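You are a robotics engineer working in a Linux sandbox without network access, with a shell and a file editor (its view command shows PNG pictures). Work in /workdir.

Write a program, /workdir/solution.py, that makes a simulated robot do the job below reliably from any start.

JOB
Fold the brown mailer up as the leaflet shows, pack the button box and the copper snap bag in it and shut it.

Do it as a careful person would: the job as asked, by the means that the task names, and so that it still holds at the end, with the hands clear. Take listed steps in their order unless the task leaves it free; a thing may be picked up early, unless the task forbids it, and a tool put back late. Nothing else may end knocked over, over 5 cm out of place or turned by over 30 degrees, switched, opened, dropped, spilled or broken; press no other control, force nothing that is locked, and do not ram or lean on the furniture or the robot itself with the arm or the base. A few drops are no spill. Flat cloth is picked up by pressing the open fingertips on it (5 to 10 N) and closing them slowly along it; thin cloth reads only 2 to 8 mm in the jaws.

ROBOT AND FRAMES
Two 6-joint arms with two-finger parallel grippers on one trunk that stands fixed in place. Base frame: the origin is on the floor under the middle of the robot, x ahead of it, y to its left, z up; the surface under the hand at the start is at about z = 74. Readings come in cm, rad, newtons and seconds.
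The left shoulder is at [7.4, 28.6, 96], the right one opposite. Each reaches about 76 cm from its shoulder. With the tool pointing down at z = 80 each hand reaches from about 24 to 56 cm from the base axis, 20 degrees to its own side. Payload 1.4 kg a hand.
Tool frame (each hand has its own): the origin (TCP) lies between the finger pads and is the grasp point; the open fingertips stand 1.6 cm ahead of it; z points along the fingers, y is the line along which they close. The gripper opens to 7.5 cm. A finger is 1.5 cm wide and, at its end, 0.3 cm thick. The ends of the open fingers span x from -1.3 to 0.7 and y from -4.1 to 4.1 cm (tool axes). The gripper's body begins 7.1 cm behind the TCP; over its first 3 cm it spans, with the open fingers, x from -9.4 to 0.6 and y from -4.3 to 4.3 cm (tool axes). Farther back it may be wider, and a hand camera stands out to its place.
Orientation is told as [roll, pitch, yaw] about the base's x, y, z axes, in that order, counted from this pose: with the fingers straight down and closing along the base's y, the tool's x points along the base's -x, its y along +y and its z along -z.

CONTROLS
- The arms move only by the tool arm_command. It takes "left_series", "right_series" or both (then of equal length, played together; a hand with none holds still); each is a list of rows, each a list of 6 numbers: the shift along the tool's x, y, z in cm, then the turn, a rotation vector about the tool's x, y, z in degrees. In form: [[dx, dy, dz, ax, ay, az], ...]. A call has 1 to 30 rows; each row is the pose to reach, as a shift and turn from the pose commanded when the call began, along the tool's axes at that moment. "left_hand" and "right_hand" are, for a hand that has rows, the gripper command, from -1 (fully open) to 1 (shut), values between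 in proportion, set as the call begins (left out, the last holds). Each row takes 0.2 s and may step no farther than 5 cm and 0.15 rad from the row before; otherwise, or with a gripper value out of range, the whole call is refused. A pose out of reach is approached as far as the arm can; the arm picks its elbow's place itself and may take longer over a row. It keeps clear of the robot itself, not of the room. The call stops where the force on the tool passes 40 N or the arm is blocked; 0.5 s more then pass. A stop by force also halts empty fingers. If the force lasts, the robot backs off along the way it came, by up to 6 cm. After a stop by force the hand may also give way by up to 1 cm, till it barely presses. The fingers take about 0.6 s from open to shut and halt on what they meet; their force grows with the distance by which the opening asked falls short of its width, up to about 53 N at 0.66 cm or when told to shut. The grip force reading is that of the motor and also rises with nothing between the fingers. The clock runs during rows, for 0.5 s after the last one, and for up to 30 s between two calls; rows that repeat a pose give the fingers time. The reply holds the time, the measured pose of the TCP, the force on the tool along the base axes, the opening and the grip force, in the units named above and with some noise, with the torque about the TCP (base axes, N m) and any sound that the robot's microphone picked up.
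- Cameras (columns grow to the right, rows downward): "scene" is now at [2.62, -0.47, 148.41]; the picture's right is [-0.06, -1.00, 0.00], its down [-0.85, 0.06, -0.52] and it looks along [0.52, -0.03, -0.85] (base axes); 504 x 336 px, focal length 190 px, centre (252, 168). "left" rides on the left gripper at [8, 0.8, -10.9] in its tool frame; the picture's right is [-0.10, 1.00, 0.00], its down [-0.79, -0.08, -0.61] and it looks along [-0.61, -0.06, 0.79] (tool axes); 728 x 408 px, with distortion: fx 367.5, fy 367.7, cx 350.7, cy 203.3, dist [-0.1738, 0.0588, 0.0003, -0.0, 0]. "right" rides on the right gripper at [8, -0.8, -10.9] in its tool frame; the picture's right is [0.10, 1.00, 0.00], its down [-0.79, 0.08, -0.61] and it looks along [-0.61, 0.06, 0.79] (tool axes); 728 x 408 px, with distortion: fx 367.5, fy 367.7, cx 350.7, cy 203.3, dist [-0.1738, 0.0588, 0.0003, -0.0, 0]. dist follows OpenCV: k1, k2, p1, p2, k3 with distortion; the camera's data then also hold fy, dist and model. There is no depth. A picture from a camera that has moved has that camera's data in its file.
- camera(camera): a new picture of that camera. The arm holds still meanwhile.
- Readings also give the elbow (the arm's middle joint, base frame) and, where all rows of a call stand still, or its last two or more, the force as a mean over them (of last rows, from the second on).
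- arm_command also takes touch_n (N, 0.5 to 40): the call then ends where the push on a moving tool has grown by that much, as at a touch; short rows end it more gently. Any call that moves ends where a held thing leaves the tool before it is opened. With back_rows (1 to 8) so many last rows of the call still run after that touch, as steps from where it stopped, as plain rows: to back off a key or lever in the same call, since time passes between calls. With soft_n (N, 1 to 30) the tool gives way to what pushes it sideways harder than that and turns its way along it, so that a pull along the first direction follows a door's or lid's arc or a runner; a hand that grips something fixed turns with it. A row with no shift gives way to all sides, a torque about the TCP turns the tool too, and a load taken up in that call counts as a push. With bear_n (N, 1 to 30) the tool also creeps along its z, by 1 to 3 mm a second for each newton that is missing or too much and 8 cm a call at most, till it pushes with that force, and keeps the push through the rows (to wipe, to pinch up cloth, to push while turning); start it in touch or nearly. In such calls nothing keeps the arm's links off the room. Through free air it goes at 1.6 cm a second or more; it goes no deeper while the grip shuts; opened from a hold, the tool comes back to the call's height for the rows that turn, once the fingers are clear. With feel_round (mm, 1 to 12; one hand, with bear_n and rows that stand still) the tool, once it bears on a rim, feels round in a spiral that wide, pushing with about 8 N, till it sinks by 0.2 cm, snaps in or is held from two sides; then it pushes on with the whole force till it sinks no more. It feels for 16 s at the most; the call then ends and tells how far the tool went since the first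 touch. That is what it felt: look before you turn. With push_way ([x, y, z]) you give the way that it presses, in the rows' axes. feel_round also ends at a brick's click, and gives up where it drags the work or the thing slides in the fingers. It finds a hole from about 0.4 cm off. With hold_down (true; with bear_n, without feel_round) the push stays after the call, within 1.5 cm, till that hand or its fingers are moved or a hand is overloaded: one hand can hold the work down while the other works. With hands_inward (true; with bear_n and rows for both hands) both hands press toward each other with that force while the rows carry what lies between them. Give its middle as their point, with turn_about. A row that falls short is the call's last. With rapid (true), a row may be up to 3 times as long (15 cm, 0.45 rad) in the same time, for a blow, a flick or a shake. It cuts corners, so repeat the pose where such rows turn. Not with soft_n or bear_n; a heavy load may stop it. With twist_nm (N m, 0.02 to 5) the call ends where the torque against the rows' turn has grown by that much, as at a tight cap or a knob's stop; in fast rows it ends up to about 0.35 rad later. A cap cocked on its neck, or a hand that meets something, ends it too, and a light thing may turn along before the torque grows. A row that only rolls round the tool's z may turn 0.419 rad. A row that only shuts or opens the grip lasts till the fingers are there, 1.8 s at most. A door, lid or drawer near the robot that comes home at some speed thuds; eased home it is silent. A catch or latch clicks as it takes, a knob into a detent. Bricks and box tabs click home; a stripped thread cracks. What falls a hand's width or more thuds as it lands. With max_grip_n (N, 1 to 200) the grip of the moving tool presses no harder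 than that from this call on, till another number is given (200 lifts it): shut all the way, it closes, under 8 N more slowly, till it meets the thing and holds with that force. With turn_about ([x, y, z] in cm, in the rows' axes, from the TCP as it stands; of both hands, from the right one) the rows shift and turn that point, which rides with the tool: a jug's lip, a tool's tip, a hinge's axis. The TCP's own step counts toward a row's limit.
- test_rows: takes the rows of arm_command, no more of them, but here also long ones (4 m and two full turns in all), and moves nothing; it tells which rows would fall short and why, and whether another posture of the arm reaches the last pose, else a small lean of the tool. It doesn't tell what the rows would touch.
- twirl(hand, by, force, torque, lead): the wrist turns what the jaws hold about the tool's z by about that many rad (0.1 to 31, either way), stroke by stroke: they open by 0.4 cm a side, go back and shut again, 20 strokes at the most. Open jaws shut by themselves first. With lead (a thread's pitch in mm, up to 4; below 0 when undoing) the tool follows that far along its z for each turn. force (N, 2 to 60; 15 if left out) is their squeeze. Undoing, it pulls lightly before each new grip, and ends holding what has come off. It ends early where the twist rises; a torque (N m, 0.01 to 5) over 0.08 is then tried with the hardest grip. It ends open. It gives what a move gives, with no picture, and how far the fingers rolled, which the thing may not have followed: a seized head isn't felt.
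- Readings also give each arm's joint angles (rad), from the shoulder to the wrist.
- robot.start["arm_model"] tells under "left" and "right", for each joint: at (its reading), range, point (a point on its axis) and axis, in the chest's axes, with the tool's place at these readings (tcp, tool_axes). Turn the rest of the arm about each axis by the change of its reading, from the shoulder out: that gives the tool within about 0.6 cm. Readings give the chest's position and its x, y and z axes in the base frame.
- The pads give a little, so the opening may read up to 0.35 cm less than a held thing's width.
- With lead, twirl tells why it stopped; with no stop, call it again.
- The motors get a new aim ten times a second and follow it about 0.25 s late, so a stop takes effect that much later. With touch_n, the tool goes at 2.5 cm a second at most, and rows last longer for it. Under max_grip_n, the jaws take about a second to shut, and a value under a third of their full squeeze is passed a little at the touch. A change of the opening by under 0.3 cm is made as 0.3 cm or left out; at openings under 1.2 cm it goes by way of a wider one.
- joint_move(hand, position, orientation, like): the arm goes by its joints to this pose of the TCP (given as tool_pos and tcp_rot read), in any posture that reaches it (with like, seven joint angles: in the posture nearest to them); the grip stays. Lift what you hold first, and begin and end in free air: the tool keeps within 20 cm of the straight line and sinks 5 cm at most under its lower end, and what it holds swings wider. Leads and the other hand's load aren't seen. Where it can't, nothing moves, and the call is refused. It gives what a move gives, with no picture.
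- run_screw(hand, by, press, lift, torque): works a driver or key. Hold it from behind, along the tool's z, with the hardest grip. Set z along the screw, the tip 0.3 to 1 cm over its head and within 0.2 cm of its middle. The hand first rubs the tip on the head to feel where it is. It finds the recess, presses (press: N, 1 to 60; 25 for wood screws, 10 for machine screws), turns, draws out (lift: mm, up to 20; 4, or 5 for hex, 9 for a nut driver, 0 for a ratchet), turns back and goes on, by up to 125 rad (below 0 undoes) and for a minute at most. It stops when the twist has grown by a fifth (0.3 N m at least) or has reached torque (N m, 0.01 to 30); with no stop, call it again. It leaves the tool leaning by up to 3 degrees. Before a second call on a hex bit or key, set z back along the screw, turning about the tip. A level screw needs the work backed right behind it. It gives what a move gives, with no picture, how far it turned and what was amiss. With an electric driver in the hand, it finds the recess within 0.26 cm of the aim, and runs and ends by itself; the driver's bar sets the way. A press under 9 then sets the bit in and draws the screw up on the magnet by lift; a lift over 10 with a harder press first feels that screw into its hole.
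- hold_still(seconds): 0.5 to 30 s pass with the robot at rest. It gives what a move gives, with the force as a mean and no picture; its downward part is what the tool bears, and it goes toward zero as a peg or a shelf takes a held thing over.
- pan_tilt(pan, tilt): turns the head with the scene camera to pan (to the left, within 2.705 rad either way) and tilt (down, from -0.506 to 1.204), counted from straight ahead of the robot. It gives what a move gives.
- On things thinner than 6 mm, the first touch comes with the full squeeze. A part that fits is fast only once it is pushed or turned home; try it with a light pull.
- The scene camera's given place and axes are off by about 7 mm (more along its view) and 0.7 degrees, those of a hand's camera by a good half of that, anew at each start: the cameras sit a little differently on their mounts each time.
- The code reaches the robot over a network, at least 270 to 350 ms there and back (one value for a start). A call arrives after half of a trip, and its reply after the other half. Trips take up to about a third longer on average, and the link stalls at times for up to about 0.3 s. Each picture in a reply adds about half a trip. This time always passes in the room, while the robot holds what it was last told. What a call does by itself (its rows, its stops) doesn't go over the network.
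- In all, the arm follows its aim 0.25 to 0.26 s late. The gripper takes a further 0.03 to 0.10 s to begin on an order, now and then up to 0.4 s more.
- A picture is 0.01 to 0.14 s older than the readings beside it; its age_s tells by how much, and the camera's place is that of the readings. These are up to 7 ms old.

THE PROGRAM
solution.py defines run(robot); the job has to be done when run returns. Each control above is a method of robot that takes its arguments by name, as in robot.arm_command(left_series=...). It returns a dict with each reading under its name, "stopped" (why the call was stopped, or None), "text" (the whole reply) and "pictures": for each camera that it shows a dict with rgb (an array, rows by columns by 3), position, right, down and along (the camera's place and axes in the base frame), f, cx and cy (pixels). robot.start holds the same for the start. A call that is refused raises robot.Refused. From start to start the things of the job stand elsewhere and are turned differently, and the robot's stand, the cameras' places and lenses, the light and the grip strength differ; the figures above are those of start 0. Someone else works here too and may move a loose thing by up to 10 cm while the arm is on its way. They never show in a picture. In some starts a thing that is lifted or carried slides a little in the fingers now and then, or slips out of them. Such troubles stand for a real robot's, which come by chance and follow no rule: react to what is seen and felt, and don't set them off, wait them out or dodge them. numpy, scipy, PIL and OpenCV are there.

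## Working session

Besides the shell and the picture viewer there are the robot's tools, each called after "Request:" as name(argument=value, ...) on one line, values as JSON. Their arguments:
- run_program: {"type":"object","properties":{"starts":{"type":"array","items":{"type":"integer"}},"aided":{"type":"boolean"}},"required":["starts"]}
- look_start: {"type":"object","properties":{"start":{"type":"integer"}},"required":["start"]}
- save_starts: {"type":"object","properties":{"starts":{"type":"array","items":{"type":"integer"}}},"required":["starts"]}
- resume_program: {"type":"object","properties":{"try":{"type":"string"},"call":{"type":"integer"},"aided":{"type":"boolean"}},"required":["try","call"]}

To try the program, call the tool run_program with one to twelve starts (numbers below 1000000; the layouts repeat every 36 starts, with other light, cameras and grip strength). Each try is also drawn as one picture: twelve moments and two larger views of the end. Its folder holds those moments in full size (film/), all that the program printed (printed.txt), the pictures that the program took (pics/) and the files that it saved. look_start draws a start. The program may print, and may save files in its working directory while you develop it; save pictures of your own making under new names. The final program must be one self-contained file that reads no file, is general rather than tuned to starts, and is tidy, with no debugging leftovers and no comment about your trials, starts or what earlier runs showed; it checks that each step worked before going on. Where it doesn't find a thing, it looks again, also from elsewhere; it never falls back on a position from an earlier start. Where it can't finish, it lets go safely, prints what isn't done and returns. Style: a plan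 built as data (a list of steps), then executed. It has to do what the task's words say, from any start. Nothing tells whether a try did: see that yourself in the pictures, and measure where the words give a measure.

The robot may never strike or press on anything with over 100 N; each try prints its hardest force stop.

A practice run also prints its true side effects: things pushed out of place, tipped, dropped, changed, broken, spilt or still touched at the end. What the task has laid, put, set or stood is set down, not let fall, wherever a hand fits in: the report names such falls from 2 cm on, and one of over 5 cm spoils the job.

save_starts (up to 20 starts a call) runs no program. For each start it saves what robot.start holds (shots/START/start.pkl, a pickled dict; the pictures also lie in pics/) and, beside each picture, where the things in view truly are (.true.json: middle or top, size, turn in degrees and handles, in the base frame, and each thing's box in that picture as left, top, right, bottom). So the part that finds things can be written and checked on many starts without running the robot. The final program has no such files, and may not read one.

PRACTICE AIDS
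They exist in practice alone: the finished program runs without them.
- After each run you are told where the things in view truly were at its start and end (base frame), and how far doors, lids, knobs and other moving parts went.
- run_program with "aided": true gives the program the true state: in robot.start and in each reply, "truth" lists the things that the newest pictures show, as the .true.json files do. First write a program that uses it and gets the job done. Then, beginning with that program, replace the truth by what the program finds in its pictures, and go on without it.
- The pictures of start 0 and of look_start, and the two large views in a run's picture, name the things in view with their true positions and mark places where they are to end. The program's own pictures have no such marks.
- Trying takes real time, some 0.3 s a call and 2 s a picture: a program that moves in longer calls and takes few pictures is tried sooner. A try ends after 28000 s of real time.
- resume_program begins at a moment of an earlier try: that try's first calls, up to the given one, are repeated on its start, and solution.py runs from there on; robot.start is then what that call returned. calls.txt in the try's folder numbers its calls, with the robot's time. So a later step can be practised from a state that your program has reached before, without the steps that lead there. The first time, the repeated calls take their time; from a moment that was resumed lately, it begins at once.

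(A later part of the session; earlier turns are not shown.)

```bash
cd /workdir/dev; cat lib.py model.py arm.py
```

```text
import os, pickle, time
import numpy as np, cv2
from scipy.spatial.transform import Rotation as Rot, Slerp
np.set_printoptions(precision=2, suppress=True, linewidth=200)
R0=np.diag([-1.,1,-1])
HANDS=('left','right')
def rpy(r,p,y): return Rot.from_euler('xyz',[r,p,y],degrees=True).as_matrix()@R0
def torpy(R): return Rot.from_matrix(R@R0).as_euler('xyz',degrees=True)
def rotv(ax,deg):
    ax=np.array(ax,float); return Rot.from_rotvec(ax/np.linalg.norm(ax)*np.radians(deg)).as_matrix()
def unit(v): v=np.array(v,float); return v/np.linalg.norm(v)
def tf(p,R=np.eye(3)):
    T=np.eye(4); T[:3,:3]=R; T[:3,3]=p; return T
def inv(T): return tf(-T[:3,:3].T@T[:3,3],T[:3,:3].T)
def ap(T,P): return np.asarray(P,float)@T[:3,:3].T+T[:3,3]
def frame(z,x):
    z=unit(z); x=np.array(x,float); x=unit(x-z*(x@z)); return np.column_stack([x,np.cross(z,x),z])
LIM=np.array([[-2.583,2.583],[-1.536,2.059],[.25,3.054],[-1.536,1.536],[-1.536,1.536],[-2.059,2.059]])
def ik(h,T):
    """joints (yaw,shoulder,elbow,pitch,side,roll), margin in degrees, points"""
    R=T[:3,:3]; base=np.array([6,30. if h=='left' else -30.,96])
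    w=T[:3,3]-4.4*R[:,0]-16.63*R[:,2]; d=w-base
    q1=np.arctan2(d[1],d[0]); e=np.array([np.cos(q1),np.sin(q1),0]); s=np.array([-e[1],e[0],0]); z=R[:,2]
    q5=np.arcsin(np.clip(z@s,-1,1)); n=unit(z-s*(z@s)); a=np.arctan2(n@e,n[2])%(2*np.pi)
    j4=w-7.4*n; r=(j4-base)@e-2; hh=j4[2]-96; L=np.hypot(r,hh)
    c=(L*L-26.4**2-25.224**2)/(2*26.4*25.224)
    b=np.arccos(np.clip(c,-1,1)); q2=np.arctan2(r,hh)-np.arctan2(25.224*np.sin(b),26.4+25.224*np.cos(b))
    q3=b+.2402; q4=a-q2-q3
    x0=np.cross(s,n)
    q6=np.arctan2(np.cross(x0,R[:,0])@z,x0@R[:,0])
    q=np.array([q1,q2,q3,q4,q5,q6])
    m=np.degrees(np.minimum(q-LIM[:,0],LIM[:,1]-q)); 
    if c>1: m[2]=-(L-51.6)*5-1
    sh=base+2*e; el=sh+26.4*(np.sin(q2)*e+np.cos(q2)*np.array([0,0,1.]))
    return q,m,np.array([sh,el,j4,w])
class Bot:
    def __init__(s,robot):
        s.r=robot; s.last=robot.start; s.keys=set(robot.start); s.n=0; s.f=open('log.txt','a'); s.rec=[]
        s.cmd={h:s.meas(h) for h in HANDS}; s.truth={}; s.note(robot.start)
    def log(s,*a): print(*a,file=s.f,flush=True)
    def note(s,r):
        if 'left_tool_pos' in r: s.last=r
        for t in r.get('truth') or []:
            if isinstance(t,dict) and 'name' in t: s.truth[t['name']]=t
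    def call(s,name,**kw):
        r=getattr(s.r,name)(**kw); s.n+=1; s.note(r)
        if 'click' in r['text'] or 'thud' in r['text']: s.log('> SOUND',[l for l in r['text'].split('\n') if 'click' in l or 'thud' in l])
        return r
    def meas(s,h): return tf(s.last[h+'_tool_pos'],Rot.from_euler('xyz',s.last[h+'_tcp_rot']).as_matrix()@R0)
    def force(s,h): return np.array(s.last[h+'_wrist_force'])
    def pic(s,c,tag=''):
        r=s.call('camera',camera=c); p=r['pictures'][c]
        d={k:v for k,v in r.items() if k not in('pictures',)}; d['pic']=p; d['cam']=c; d['cmd']=dict(s.cmd); d['read']={k:v for k,v in s.last.items() if k not in ('pictures','truth')}
        pickle.dump(d,open(f'p{s.n:03d}_{c}{tag}.pkl','wb'))
        return p
    def path(s,T0,Ts,step,rstep):
        out=[]
        for T in Ts:
            d=T[:3,3]-T0[:3,3]; rv=Rot.from_matrix(T0[:3,:3].T@T[:3,:3]).as_rotvec()
            n=max(1,int(np.ceil(max(np.linalg.norm(d)/step,np.linalg.norm(rv)/rstep)-1e-6)))
            out+=[tf(T0[:3,3]+d*k/n,T0[:3,:3]@Rot.from_rotvec(rv*k/n).as_matrix()) for k in range(1,n+1)]
            T0=T
        return out
    def move(s,left=None,right=None,gl=None,gr=None,step=3.,rstep=.12,tag='',**kw):
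        P={h:s.path(s.cmd[h],[v] if np.ndim(v)==2 else v,step,rstep) for h,v in (('left',left),('right',right)) if v is not None}
        G={'left':gl,'right':gr}
        for h in HANDS:
            if G[h] is not None and h not in P: P[h]=[s.cmd[h]]
        n=max(map(len,P.values())); C0=dict(s.cmd)
        for h in P: P[h]+=[P[h][-1]]*(n-len(P[h]))
        for i in range(0,n,30):
            a=dict(kw)
            for h in P:
                Ti=inv(s.cmd[h]); rows=[]
                for T in P[h][i:i+30]:
                    D=Ti@T; rows.append([float(v) for v in (*D[:3,3],*Rot.from_matrix(D[:3,:3]).as_rotvec(degrees=True))])
                a[h+'_series']=rows
                if G[h] is not None: a[h+'_hand']=G[h]
            r=s.call('arm_command',**a); bad=r['stopped'] is not None
            extra=[f'{k}: {v}' for k,v in r.items() if k not in ('stopped','text','t','pictures','chest position','chest axes','head pan, tilt') and k not in('truth',) and 'allow a turn' not in k and 'mean' not in k and not k.startswith(('left_','right_'))]
            bad|=any('reach' in e for e in extra)
            for h in P:
                s.cmd[h]=P[h][min(i+29,n-1)]; M=s.meas(h)
                with open('rec.pk','ab') as f: pickle.dump((tag,h,s.cmd[h],M,r[h+'_wrist_force'],r[h+'_wrist_torque'],r['stopped']),f)
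                s.log(f"#{s.n} t{r['t']} {tag} {h[0]} pos{M[:3,3]} err{M[:3,3]-s.cmd[h][:3,3]} rerr{Rot.from_matrix(M[:3,:3]@s.cmd[h][:3,:3].T).as_rotvec(degrees=True)} F{s.force(h)} gap{r[h+'_finger_gap']}",(r['stopped'] or '')[:80],*[e[:150] for e in extra if not e.startswith('stop')])
                if "row's line" in (r['stopped'] or ''):
                    k=i+int(r['stopped'].split('row ')[1].split()[0])-1; A=P[h][k-1] if k else C0[h]; B=P[h][k]; d=B[:3,3]-A[:3,3]
                    s.cmd[h]=B.copy()
                    if d@d>1e-8: s.cmd[h][:3,3]=A[:3,3]+d*((M[:3,3]-A[:3,3])@d)/(d@d)
                elif bad or 'bear_n' in kw or 'soft_n' in kw: s.cmd[h]=M
            if bad: return False
        return True
    def go(s,h,T,g=None,**kw): return s.move(**{h:T,'g'+h[0]:g},**kw)
    def jm(s,h,T):
        r=s.call('joint_move',hand=h,position=[float(v) for v in T[:3,3]],orientation=[float(v) for v in np.radians(torpy(T[:3,:3]))]); s.cmd[h]=T
        M=s.meas(h); s.log(f"#{s.n} jm {h} err{M[:3,3]-T[:3,3]} rerr{Rot.from_matrix(M[:3,:3]@T[:3,:3].T).as_rotvec(degrees=True)}",r['stopped'])
    def angles(s):
        return ' '.join(f"{''.join(w[0] for w in k.split()[2:])}={t['now']:.0f}" for k,t in sorted(s.truth.items()) if 'now' in t and 'mailer' in k and abs(t['now'])>=.5)
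def fk(h,q):
    e=np.array([np.cos(q[0]),np.sin(q[0]),0]); s=np.array([-e[1],e[0],0]); up=np.array([0,0,1.])
    d=lambda a:np.sin(a)*e+np.cos(a)*up
    sh=np.array([6,30. if h=='left' else -30.,96])+2*e; el=sh+26.4*d(q[1]); j4=el+25.224*d(q[1]+q[2]-.2402)
    n=d(q[1]+q[2]+q[3]); w=j4+7.4*n; z=n*np.cos(q[4])+s*np.sin(q[4]); x0=np.cross(s,n); x=x0*np.cos(q[5])+np.cross(z,x0)*np.sin(q[5])
    return tf(w+4.4*x+16.63*z,np.column_stack([x,np.cross(z,x),z]))
def jpath(h,A,B,low=None):
    qa,qb=ik(h,A)[0],ik(h,B)[0]; n=max(2,int(np.abs(qb-qa).max()/.07)+1); out=[fk(h,qa+(qb-qa)*k/n) for k in range(1,n)]+[B]
    return out
PARK={'left':tf([27,38,97],rpy(0,-20,20)),'right':tf([27,-38,97],rpy(0,-20,-20))}
CARD=0.3
def arc(cu,cv,r,a0,a1,n=4):
    return [(cu+r*np.cos(a),cv+r*np.sin(a)) for a in np.radians(np.linspace(a0,a1,n+1))]
def make_panels():
    P={'base':(None,(0,0),(0,1),[(-8.83,-5.17),(8.83,-5.17),(8.83,5.17),(-8.83,5.17)])}
    P['front']=('base',(0,-5.17),(0,-1),[(-8.5,-5.17),(-8.5,-11.21),*arc(0,-11.21,1.12,180,0),(8.5,-11.21),(8.5,-5.17)])
    P['back']=('base',(0,5.17),(0,1),[(-8.5,5.17),(8.5,5.17),(8.5,11.3),(-8.5,11.3)])
    P['lid']=('back',(0,11.27),(0,1),[(-7.73,11.27),(7.73,11.27),(7.73,21.2),(-7.73,21.2)])
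    P['tuck']=('lid',(0,21.2),(0,1),[(7.29,21.2),*arc(5.09,24.55,2.2,0,90),*arc(-5.09,24.55,2.2,90,180),(-7.29,21.2)])
    for n,s in (('R',1),('L',-1)):
        def add(name,parent,u,pts):
            pts=[(s*a,b) for a,b in pts]
            P[name+n]=(parent+n if parent+n in P else parent,(s*u,0),(s,0),pts[::s])
        add('outer','base',8.83,[(8.83,-5.33),(14.93,-5.33),(14.93,5.33),(8.83,5.33)])
        add('top','outer',14.93,[(14.93,-5.33),(15.6,-5.33),(15.6,5.33),(14.93,5.33)])
        add('inner','top',15.6,[(15.6,-4.94),(21.59,-4.65),(21.59,4.65),(15.6,4.94)])
        add('bear','back',8.47,[(8.47,5.6),(12.9,5.6),(13.25,5.95),(13.25,9.6),(10.7,11.02),(8.47,11.19)])
        add('fear','front',8.47,[(8.47,-11.09),(10.7,-10.94),(13.23,-9.5),(13.23,-5.92),(12.9,-5.57),(8.47,-5.57)])
        add('wing','lid',7.73,[(7.73,11.6),(8.7,11.8),(9.6,12.15),(10.5,12.8),(11.3,13.6),(12.2,14.77),(12.95,16.0),(12.95,18.97),(7.73,20.83)])
    return P
PANELS=make_panels()
def frames(ang):
    F={}
    for n,(par,pt,out,_) in PANELS.items():
        if par is None: F[n]=tf([0,0,CARD/2]); continue
        R=rotv([out[1],-out[0],0],ang.get(n,0)); p=np.array([*pt,0.]); F[n]=F[par]@tf(p-R@p,R)
    return F
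TN={'front':'front wall','back':'back wall','lid':'lid','tuck':'tuck flap'}
for n,s in (('R','right '),('L','left ')):
    for k,v in dict(outer='outer wall',top='wall top',inner='inner wall',bear='back ear',fear='front ear',wing='lid wing').items(): TN[k+n]=s+v
def truth_state(tr):
    t=tr['brown mailer']; M=tf([*t['centre'][:2],74.],rotv([0,0,1],t['yaw']))
    return M,{k:tr['brown mailer '+v]['now'] for k,v in TN.items() if 'brown mailer '+v in tr}
SAG=np.array([0,.04,.03,.7,.65,0]); PLAY=np.array([.17,.04,0,.02,.07,.05]); BAND=np.array([.29,.82,.55,.45,.38,.47])
def twist(x): return tf(x[:3],Rot.from_rotvec(x[3:6],degrees=True).as_matrix())
def chain(h,q):
    e=np.array([np.cos(q[0]),np.sin(q[0]),0]); s=np.array([-e[1],e[0],0]); up=np.array([0,0,1.])
    d=lambda a:np.sin(a)*e+np.cos(a)*up
    b=np.array([6,30. if h=='left' else -30.,96]); sh=b+2*e; el=sh+26.4*d(q[1]); j4=el+25.224*d(q[1]+q[2]-.2402)
    n=d(q[1]+q[2]+q[3]); w=j4+7.4*n; z=n*np.cos(q[4])+s*np.sin(q[4])
    return np.array([b,sh,el,j4,w,w]),np.array([up,s,s,s,np.cross(n,s),z])
def grav(h,q):
    pt,ax=chain(h,q); T=fk(h,q)
    ms=[(1,1.2,(pt[1]+pt[2])/2),(2,1.0,(pt[2]+pt[3])/2),(3,.4,(pt[3]+pt[4])/2),(4,.4,pt[4]),(5,.8,ap(T,[-3,0,-10]))]
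    return np.array([sum(np.cross(c-pt[j],[0,0,-9.81*m])@ax[j] for k,m,c in ms if k>=j)/100 for j in range(6)])
def true_pose(h,q,way,x):
    return tf([35,0,74])@twist(x[6:12])@tf([-35,0,-74])@fk(h,q+np.radians(x[:6]+SAG*grav(h,q)-PLAY*way))
```

```bash
cd /workdir/dev; cat shape.py bot3.py steps.py e14.py
```

```text
def rod(a,c,r,n=4):
    a,c=np.array(a,float),np.array(c,float); z=unit(c-a); R=frame(z,np.eye(3)[np.abs(z).argmin()]); k=np.linspace(0,2*np.pi,12,endpoint=False)
    ring=r*(np.outer(np.cos(k),R[:,0])+np.outer(np.sin(k),R[:,1]))
    return np.vstack([a+(c-a)*t+ring for t in np.linspace(0,1,n)])
def shape(h,T,gap):
    q=ik(h,T)[0]; pt,ax=chain(h,q); sy=.8 if h=='left' else -.8; f=[]
    for s in (1,-1):
        for d in np.linspace(0,8.1,12):
            for x in np.linspace(.7,-.65-.87*d,2+int(d)):
                f+=[(x,s*gap/2,1.6-d),(x,s*(gap/2+np.interp(d,[0,4.5,7.5],[.3,1.2,2.5])),1.6-d)]
    body=[(x,y,z) for x in np.linspace(-9.4,.6,6) for y in np.linspace(-4.3,4.3,5) for z in (-7.1,-9.3)]
    return {'finger':ap(T,f),'body':ap(T,body),'motor':ap(T,rod([-4.4,0,-10],[-4.4,0,-19.5],3)),
     'camera':ap(T,np.vstack([rod([-1,sy,-12.6],[7,sy,-12.4],.7),rod([8,sy,-11],[9.4,sy,-12.9],1.8,2)])),
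     'wrist':rod(pt[4]+4*ax[4],pt[4]+9.5*ax[4],3),
     'j4':rod(pt[3]-3.5*ax[3],pt[3]+3.5*ax[3],3.2,3),'fore':rod(pt[3],pt[2],3,8)}
def poly_dist(poly,q):
    a=np.array(poly)[None]; c=np.roll(a,-1,1); x,y=q[:,:1],q[:,1:2]
    ins=(((a[...,1]>y)!=(c[...,1]>y))&(x<a[...,0]+(y-a[...,1])*(c[...,0]-a[...,0])/(c[...,1]-a[...,1]+1e-12))).sum(1)%2==1
    d=c-a; w=q[:,None,:2]-a; t=np.clip((w*d).sum(-1)/((d*d).sum(-1)+1e-12),0,1); e=np.linalg.norm(w-t[...,None]*d,axis=-1).min(1)
    return np.where(ins,0,e),ins
def clear(h,T,gap,M,ang,lim=1.5,skip=()):
    """parts that come nearer than lim to a panel (negative: through it)"""
    F=frames(ang); out={}
    for n,P in shape(h,T,gap).items():
        for k,Fk in F.items():
            if k in skip or (n,k) in skip: continue
            q=ap(inv(M@Fk),P); e,ins=poly_dist(PANELS[k][3],q); d=np.hypot(e,q[:,2]).min()-.15
            if ins.any() and q[ins,2].min()<0<q[ins,2].max(): d=-min(-q[ins,2].min(),q[ins,2].max())
            if d<lim: out[n+'/'+k]=round(float(d),1)
        if P[:,2].min()<74+lim and n!='finger': out[n+'/table']=round(float(P[:,2].min()-74),1)
    return out
from scipy.spatial import cKDTree
SKIP=['base']+[('finger',k+n) for k in ('outer','top','inner','fear','bear') for n in 'LR']
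STIFF=np.array([1.3,1.3,1.3,.19,.19,.18]); UP=np.array([0,0,1.])
sind=lambda a:np.sin(np.radians(a)); cosd=lambda a:np.cos(np.radians(a))
def yaw(M): return np.degrees(np.arctan2(M[1,0],M[0,0]))
def wrap(a): return (a+180)%360-180
def grip(gap): return float(np.clip(1-gap/3.75,-1,1))
class Aim:
    """tool pose T with the wrench W (N, N cm about the TCP) that the tool is to exert there"""
    def __init__(s,T,W=np.zeros(6)): s.T=T; s.W=W
    def __rmatmul__(s,M): return Aim(M@s.T,np.r_[M[:3,:3]@s.W[:3],M[:3,:3]@s.W[3:]])
    __array_ufunc__=None
def aim(p,z,x,y=0,F=(0,0,0),depth=1.6,low=False):
    R=frame(z,x); r=R@[0,y,depth]; p=np.array(p,float)+(UP*(.65*abs(R[2,0])+.17*abs(R[2,1])) if low else 0)
    return Aim(tf(p-r,R),np.r_[F,np.cross(r,F)])
def between(A,B,step,turn):
    d=B.T[:3,3]-A.T[:3,3]; rv=Rot.from_matrix(A.T[:3,:3].T@B.T[:3,:3]).as_rotvec()
    n=max(1,int(np.ceil(max((np.linalg.norm(d)+np.linalg.norm(B.W[:3]-A.W[:3])/4)/step,np.linalg.norm(rv)/turn)-1e-6)))
    return [Aim(tf(A.T[:3,3]+d*k,A.T[:3,:3]@Rot.from_rotvec(rv*k).as_matrix()),A.W*(1-k)+B.W*k) for k in np.arange(1,n+1)/n]
def jac(h,q):
    pt,ax=chain(h,q); return np.c_[np.cross(ax,fk(h,q)[:3,3]-pt),ax]/100
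class Bot3(Bot):
    def __init__(s,robot,n):
        super().__init__(robot); c=pickle.load(open('/workdir/dev/cal.pkl','rb')); s.cal={h:c[str(n),h] for h in HANDS}
        s.way={h:np.zeros(6) for h in HANDS}; s.trim={h:np.zeros(6) for h in HANDS}; s.M=np.eye(4); s.close={}
        if robot.start["t"]>0 and not os.path.exists("/workdir/dev/nojm"):
            for h in HANDS: s.jm(h,s.meas(h))
        s.goal={h:Aim(s.true(h)) for h in HANDS}
    def q(s,h): return ik(h,s.meas(h))[0]
    def load(s,h):
        """joint torques that the tool exerts"""
        d=np.degrees(ik(h,s.cmd[h])[0]-s.q(h)); return STIFF*(d-np.clip(d,-BAND,BAND))
    def push(s,h):
        q=s.q(h); pt,ax=chain(h,q); J=np.cross(ax,ap(s.meas(h),[0,0,1.6])-pt)/100; w=1/(STIFF*BAND)
        return s.M[:3,:3].T@np.linalg.lstsq(J*w[:,None],s.load(h)*w,rcond=None)[0]
    def true(s,h): return true_pose(h,s.q(h)-np.radians(SAG*s.load(h)),s.way[h],s.cal[h])
    def joints(s,h,A):
        T=A.T
        for _ in range(3): q=ik(h,T)[0]; T=T@inv(true_pose(h,q,np.zeros(6),s.cal[h]))@A.T
        q,m,_=ik(h,T); return q+np.radians((1/STIFF+SAG)*(jac(h,q)@A.W)),m
    def run(s,left=None,right=None,step=1.5,rstep=.1,tag='',world=False,**kw):
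        P={}
        for h,v in (('left',left),('right',right)):
            if v is None: continue
            A=s.goal[h]; way=s.way[h]; q0=s.joints(h,A)[0]; P[h]=[]; worst=np.full(6,99.)
            for B in (v if isinstance(v,list) else [v]):
                B=B if world else s.M@B
                for C in between(A,B,step,rstep):
                    q,m=s.joints(h,C); way=np.clip(way+np.degrees(q-q0)/.15,-1,1); q0=q; worst=np.minimum(worst,m)
                    P[h].append(fk(h,q+np.radians((BAND+PLAY)*way)))
                    s.near(h,C.T,tag)
                A=B
            if worst.min()<1: s.log('LIMIT',tag,h,worst)
            s.way[h]=way; s.goal[h]=A
        ok=s.move(**P,step=4.9,rstep=.149,tag=tag,**kw)
        if not ok:
            for h in P: s.goal[h]=Aim(s.true(h))
        return ok
    def near(s,h,T,tag):
        if 'brown mailer' not in s.truth: return
        c=clear(h,T,s.last[h+'_finger_gap'],s.M,truth_state(s.truth)[1],.6,SKIP)
        o='left' if h=='right' else 'right'; A=np.vstack(list(shape(h,T,s.last[h+'_finger_gap']).values())); B=np.vstack(list(shape(o,s.goal[o].T,s.last[o+'_finger_gap']).values()))
        d=cKDTree(A).query(B)[0].min()
        if d<2: c['hands']=round(d,1)
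        for k,v in c.items(): s.close[k]=min(v,s.close.get(k,9))
    def do(s,h,T,g=None,**kw): return s.run(**{h:T,'g'+h[0]:g},**kw)
    def fly(s,left=None,right=None,gl=None,gr=None,world=False):
        P={h:[Aim(T) for T in jpath(h,s.goal[h].T,A.T if world else s.M@A.T)] for h,A in (('left',left),('right',right)) if A is not None}
        return s.run(**P,gl=gl,gr=gr,step=4.4,rstep=.135,tag='fly',world=True)
    def to(s,h,A,g=None): return s.fly(**{h:A,'g'+h[0]:g})
    def tip(s,h,side=0): return ap(inv(s.M)@s.true(h),[0,side*s.last[h+'_finger_gap']/2,1.6])
    def sync(s): s.M=truth_state(s.truth)[0]
    def ang(s): return ' '.join(f'{k}={v:.0f}' for k,v in truth_state(s.truth)[1].items() if abs(v)>=1.5)
    def look(s,h,tag='',side=0):
        M=truth_state(s.truth)[0]; D=inv(s.M)@M
        s.log('>',tag,'|',s.ang(),'| tip',s.tip(h,side),'F',s.push(h).round(1),'gap',s.last[h+'_finger_gap'],'slid',D[:2,3].round(1),round(yaw(D),1),s.close or ''); s.close={}
    def park(s,*hs): s.fly(**{h:Aim(PARK[h]) for h in hs or HANDS},world=True)
def flap(d,x):
    """aim maker for a flap that points along d"""
    d=np.array(d,float); x=np.array(x,float); s=np.sign(np.cross(-UP,x)@-d)
    return lambda r,w,t,y=0,a=0,F=(0,0):aim(d*r+UP*w+x*a,-d*sind(t)-UP*cosd(t),x,s*y,d*F[0]+UP*F[1])
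def pry(b,h,R,hinge,edge,a,t,f,top):
    L=edge-hinge
    b.to(h,R(edge+.9,2.5,t,-3.75,a),-1); b.do(h,[R(edge+.9,.1,t,-3.75,a),R(edge+.9,.1,t,-3.75,a,(0,-2.5))],step=.8); b.look(h,'down',-1)
    b.do(h,[R(edge-.2,.1,t,-3.75,a,(-1,-1.5)),R(edge,.1,t,-3.75,a,(-f,-1.5))],step=.5); b.look(h,f'pushed {t} {f}',-1)
    A=lambda k:R(hinge+L*cosd(k),.1+L*sind(k),t+k,-3.75,a,(-f*cosd(k)-.5*sind(k),.5*cosd(k)-f*sind(k)))
    b.do(h,[A(k) for k in np.linspace(0,top/3,3)[1:]],step=3); b.look(h,'1/3',-1)
    b.do(h,[A(k) for k in np.linspace(top/3,top,5)[1:]],step=3); b.look(h,'top',-1)
    b.do(h,R(edge+1.5,L*sind(top)*.7,t+top,-3.75,a)); b.look(h,'free',-1); b.sync()
def pinch(b,h,d,x,edge,a=0,squeeze=8,press=22,top=36):
    R=flap(d,x); s=np.sign(np.cross(-UP,x)@-np.array(d,float)); r=edge-6.85
    def both(t,gap):
        A=R(r,.3,t,gap/2,a,(0,-press)); B=R(r+gap,0,t,-gap/2,a,(0,-3)); return Aim(A.T,A.W+B.W)
    b.to(h,R(r,2.5,2.3,3.75,a),-1); b.do(h,[R(r,.3,2.3,3.75,a),both(2.3,7.5)],step=1); b.look(h,'down',s); b.log('   outer',b.tip(h,-s))
    b.do(h,[both(2.3,6.9)]*4,1,max_grip_n=squeeze); b.look(h,'pinched',s); b.log('   outer',b.tip(h,-s),b.last[h+'_grasp_force'])
    for t0,t1 in ((2.3,-8),(-8,-top)):
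        gap=b.last[h+'_finger_gap']
        b.do(h,[R(r,.3,t,gap/2,a,(0,-press)) for t in np.linspace(t0,t1,4)[1:]],rstep=.07); b.look(h,f't {t1}',s)
    b.do(h,[R(r,.3,t1,3.75,a)],-1,max_grip_n=200); b.do(h,[R(r,3,t1,3.75,a),R(r,7,-10,3.75,a)],step=2.5); b.look(h,'free',s); b.sync()
def other(h): return 'left' if h=='right' else 'right'
def lift(b,h,d,x,hinge,edge,k0,top,a=0,squeeze=15,press=15,dwell=5,inset=2):
    R=flap(d,x); s=np.sign(np.cross(-UP,x)@-np.array(d,float)); L=edge-hinge; r=float(np.clip(hinge+L*cosd(k0)-6.85,hinge-inset,hinge-.35)); flat=k0<6; g0=hinge+L*cosd(k0)-r+.65
    def chord(k): e=np.array([hinge+L*cosd(k)-r,L*sind(k)]); return np.hypot(*e),np.degrees(np.arctan2(e[1],e[0]))
    t0=2.3 if flat else 0
    def both(gap):
        A=R(r,.3,t0,gap/2,a,(0,-press)); B=R(r+gap,0,t0,-gap/2,a,(0,-3*flat)); return Aim(A.T,A.W+B.W)
    def at(k):
        c,e=chord(k); return R(r,.3,t0-e+chord(k0)[1],(c*cosd(chord(k0)[1])-.35)/2,a,(0,-press))
    b.to(h,R(r,3+L*sind(k0),t0,g0/2,a),grip(g0)); b.do(h,[R(r,.3,t0,g0/2,a),both(g0)],step=1)
    b.do(h,[both(hinge+L*cosd(k0)-r-.2)]*2,grip(4.8),max_grip_n=squeeze); b.look(h,'pinched',s); b.log('   outer',b.tip(h,-s),b.last[h+'_grasp_force'])
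    b.do(h,[at(k) for k in np.linspace(k0,top,int((top-k0)/8)+2)[1:]]+[at(top)]*dwell,rstep=.148); b.look(h,'top',s)
    t=t0-chord(top)[1]+chord(k0)[1]
    b.do(h,[R(r,.3,t,3.75,a)],-1,max_grip_n=200); b.do(h,[R(r,3,t,3.75,a),R(r,7,-5,3.75,a)],step=2.5); b.look(h,'free',s); b.sync()
def angs(b): return truth_state(b.truth)[1]
def drag(b,h,d,x,hinge,edge,ang,M1,a=0):
    R=flap(d,x); e=max(ang,32); k=edge-hinge-2; r,w=hinge+k*cosd(ang),.15+k*sind(ang)
    at=lambda back:R(r+back*cosd(e),w+back*sind(e),90-e,0,a)
    b.to(h,R(r+4,w+7,90-e,0,a),grip(2.4)); b.do(h,[at(4),at(0)]); b.do(h,[at(0)]*3,1,max_grip_n=200); b.look(h,'gripped')
    M0=b.M; G=at(0); c0,c1=ap(M0,G.T[:3,3]),ap(M1,G.T[:3,3]); dy=wrap(yaw(M1)-yaw(M0)); P=[]
    for k in np.linspace(0,1,9):
        Rm=rotv(UP,yaw(M0)+dy*k); P.append(tf(c0*(1-k)+c1*k-Rm@G.T[:3,3]+.3*UP,Rm)@G)
    b.do(h,P+[M1@G],world=True); b.M=M1; b.look(h,'moved')
    b.do(h,[at(0)]*2,grip(2.4)); b.do(h,[at(4),R(r+4,w+7,90-e,0,a)],step=2.5); b.look(h,'let go'); b.sync()
def hold(b,h,R,r,t,a=0,f=14,w=.3):
    b.to(h,R(r+3,w+6,t,0,a),1); b.do(h,[R(r,w+1,t,0,a),R(r,w+.14,t,0,a),R(r,w+.14,t,0,a,(0,-f))],step=1.2); b.look(h,'hold')
def arcw(R,hinge,rad,ks,t=55,a=0): return [R(hinge+rad*cosd(k),.15+rad*sind(k),t,0,a) for k in ks]
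def swing(R,hinge,rad,ks,M,t=55,a=0,off=.25):
    rad=np.broadcast_to(rad,len(ks))
    return [R(hinge+r*cosd(k)+off*sind(k),.15+r*sind(k)-off*cosd(k),t,0,a,(-M/r*sind(k),M/r*cosd(k))) for r,k in zip(rad,ks)]
def flap(d,x,p=0):
    d=np.array(d,float); x=np.array(x,float); s=np.sign(np.cross(-UP,x)@-d)
    def R(r,w,t,y=0,a=0,F=(0,0)):
        z=-d*sind(t)-UP*cosd(t)
        return aim(d*r+UP*w+x*a,z*cosd(p)-x*sind(p),x*cosd(p)+z*sind(p),s*y,d*F[0]+UP*F[1]+x*(F[2] if len(F)>2 else 0))
    return R
def turn(b,h,M1):
    """carry the box by its front wall"""
    for _ in range(3):
        b.sync(); M0=b.M; dy=wrap(yaw(M1)-yaw(M0))
        if abs(dy)<4 and np.linalg.norm((M1-M0)[:3,3])<1.5: return
        k=angs(b)['front']; best=None
        for sx in (1,-1):
            for a in (-4,4):
                G=aim([a,-5.17-3.5*cosd(k),3.6],-UP,[sx,0,0]); P=[]
                for f in np.linspace(0,1,19):
                    A=tf(M0[:3,3]*(1-f)+M1[:3,3]*f+.2*UP,rotv(UP,yaw(M0)+dy*f))@G; m=ik(h,A.T)[1].min()
                    if m<6: break
                    P.append(A)
                if best is None or len(P)>len(best[1]): best=G,P
        G,P=best; up=lambda A,z:tf(UP*z)@A; b.log('> turn',len(P))
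        b.to(h,up(G,6),grip(3)); b.do(h,G); b.do(h,[G]*3,1,max_grip_n=200)
        b.do(h,P+[up(P[-1],-.2)],world=True); b.do(h,[up(P[-1],-.2)]*2,grip(3),world=True); b.do(h,up(P[-1],7),world=True,step=2.5)
        b.pic('scene')
def hold2(b,h,s,f=12):
    """press the base from side s"""
    t=33; z=np.array([-s*sind(t),0,-cosd(t)]); A=lambda w,F=0,back=0:aim(np.array([s*2,-.7,.3+w])-z*back,z,[s,0,0],F=(0,0,-F),low=True)
    b.to(h,A(3,0,9),1); b.do(h,[A(1),A(0),A(0,f)]); b.look(h,'hold')
    return [A(0),A(1),A(3,0,9)]
def ear(b,h,s,e,top=147):
    """e=-1 front, 1 back"""
    R=flap([s,0,0],[0,-1,0],22); v0=5.17+2.4*cosd(angs(b)['front' if e<0 else 'back']-6)
    def at(k,rad=3.7,M=0,w=2.4):
        off=.65*abs(cosd(k))+.3
        return R(8.47+rad*cosd(k)+off*sind(k),w,50,0,-e*(v0-rad*sind(k)+off*cosd(k)),(-M/rad*sind(k),0,e*M/rad*cosd(k)))
    b.to(h,at(-18,6.5,w=7),1); b.do(h,[at(-18,6),at(-18)],step=2)
    b.do(h,[at(k,M=4) for k in np.linspace(0,top,10)]); b.look(h,'ear top')
    b.call('hold_still',seconds=5)
    b.do(h,[at(k) for k in np.linspace(top,75,5)]+[R(15,5,50,0,-e*2)],step=2); b.look(h,'ear off')
def hold3(b,h,s,f=10,t=45):
    """grip the front wall from side s and press it down"""
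    z=np.array([-s*sind(t),0,-cosd(t)]); k=angs(b)['front']
    A=lambda k,F=0,back=0:aim(np.array([s*5.,-5.17-4.8*cosd(k),4.2])-z*back,z,[s,0,0],F=(0,0,-F))
    b.to(h,A(k,0,7),grip(2.6)); b.do(h,[A(k),A(90)]); b.do(h,[A(90)]*3,1,max_grip_n=200); b.do(h,A(90,f)); b.look(h,'hold')
    def release(): b.do(h,A(90)); b.do(h,[A(90)]*2,grip(2)); b.do(h,A(90,0,8),step=2.5)
    return release
def straighten(b,h,s,t=62):
    z=np.array([-s*sind(t),0,-cosd(t)]); k=angs(b)['back']; w=10.5
    A=lambda v,back=0:aim(np.array([s*6.3,v,w])-z*back,z,[s,0,0])
    v=5.17+(w+1.5)/np.tan(np.radians(k))-1
    b.to(h,A(v,9),-1); b.do(h,[A(v),A(.6)],step=2); b.look(h,'back up')
    b.do(h,[A(5),A(5,9)],step=2); b.look(h,'off')
def roll(b,h,s,a=.8,c=4.2):
    R=flap([s,0,0],[0,-1,0],31); n='R' if s>0 else 'L'; k=angs(b)['inner'+n]; e=lambda a:np.array([cosd(a),sind(a)])
    def at(o,f,t,gap=0,M=8,c=c):
        tp=min(60,max(8,(f-k)*.3)); P=np.array([8.83,.15])+6.1*e(o)+.67*e(o+tp)+c*e(o+f)+.25*e(o+f-90)
        d=P-[8.83,.15] if o<90 else c*e(o+f); F=M*np.array([-d[1],d[0]])/(d@d)
        return R(*P,t,gap/2,a,F)
    f0=k+13
    b.to(h,R(25,7,55,0,a),1); b.do(h,[R(23.5,.8,55,0,a),R(20,.8,55,0,a)],step=1.2)
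    b.do(h,[at(o,f0,55,c=4.5) for o in range(0,86,12)]); b.look(h,'o84')
    b.do(h,[at(o,f0,55,M=0) for o in range(72,10,-12)],step=3); b.look(h,'back')
    R=flap([s,0,0],[0,-1,0],48); a=-3
    b.do(h,[at(22,k,45,6,0)]*2,grip(6),step=2)
    b.do(h,[at(o,f0,45,6) for o in (40,55,70,80,91)]+[at(92,f,t,6) for f,t in ((50,37),(70,27),(90,15),(108,7),(128,0))]); b.look(h,'38 down',s)
    b.do(h,[at(91,135,0,4.6)]*2,grip(4.6),max_grip_n=25); b.look(h,'backed',s)
    b.do(h,[at(90,150,0,3.4)]*2,grip(3.4)); b.look(h,'60 down',s)
    def G(F,r=7.7,w=1.):
        A=R(r,w,0,0,a); P=ap(A.T,[.6,0,-7.1]); P[0]=s*8.4; f=-UP*F; return Aim(A.T,np.r_[f,np.cross(P-A.T[:3,3],f)])
    b.do(h,[G(0,7.6,2)]*2,grip(2.7)); b.look(h,'near',s); b.log('> call',b.n)
    for F in (0,10,18,25): b.do(h,G(F)); b.look(h,f'palm {F}',s)
    b.do(h,[G(25,8.1)]*2,grip(1.8)); b.look(h,'1.8',s)
    b.do(h,[G(25,8.45)]*5,1); b.look(h,'shut',s)
    b.do(h,[G(25,8.45)]*5,1,max_grip_n=200); b.look(h,'hard',s)
    b.do(h,[G(0,8.45,2)]*2,grip(2.5)); b.look(h,'opened',s); b.do(h,R(8.4,9,0,0,0),step=2.5)
def run(robot):
    b=Bot3(robot,31); b.sync(); s,h,n=1,'right','R'
    rel=hold3(b,other(h),-s); straighten(b,h,s); b.log('> call',b.n)
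    roll(b,h,s); rel(); b.park(); b.pic('scene'); b.look(h,'end')
```

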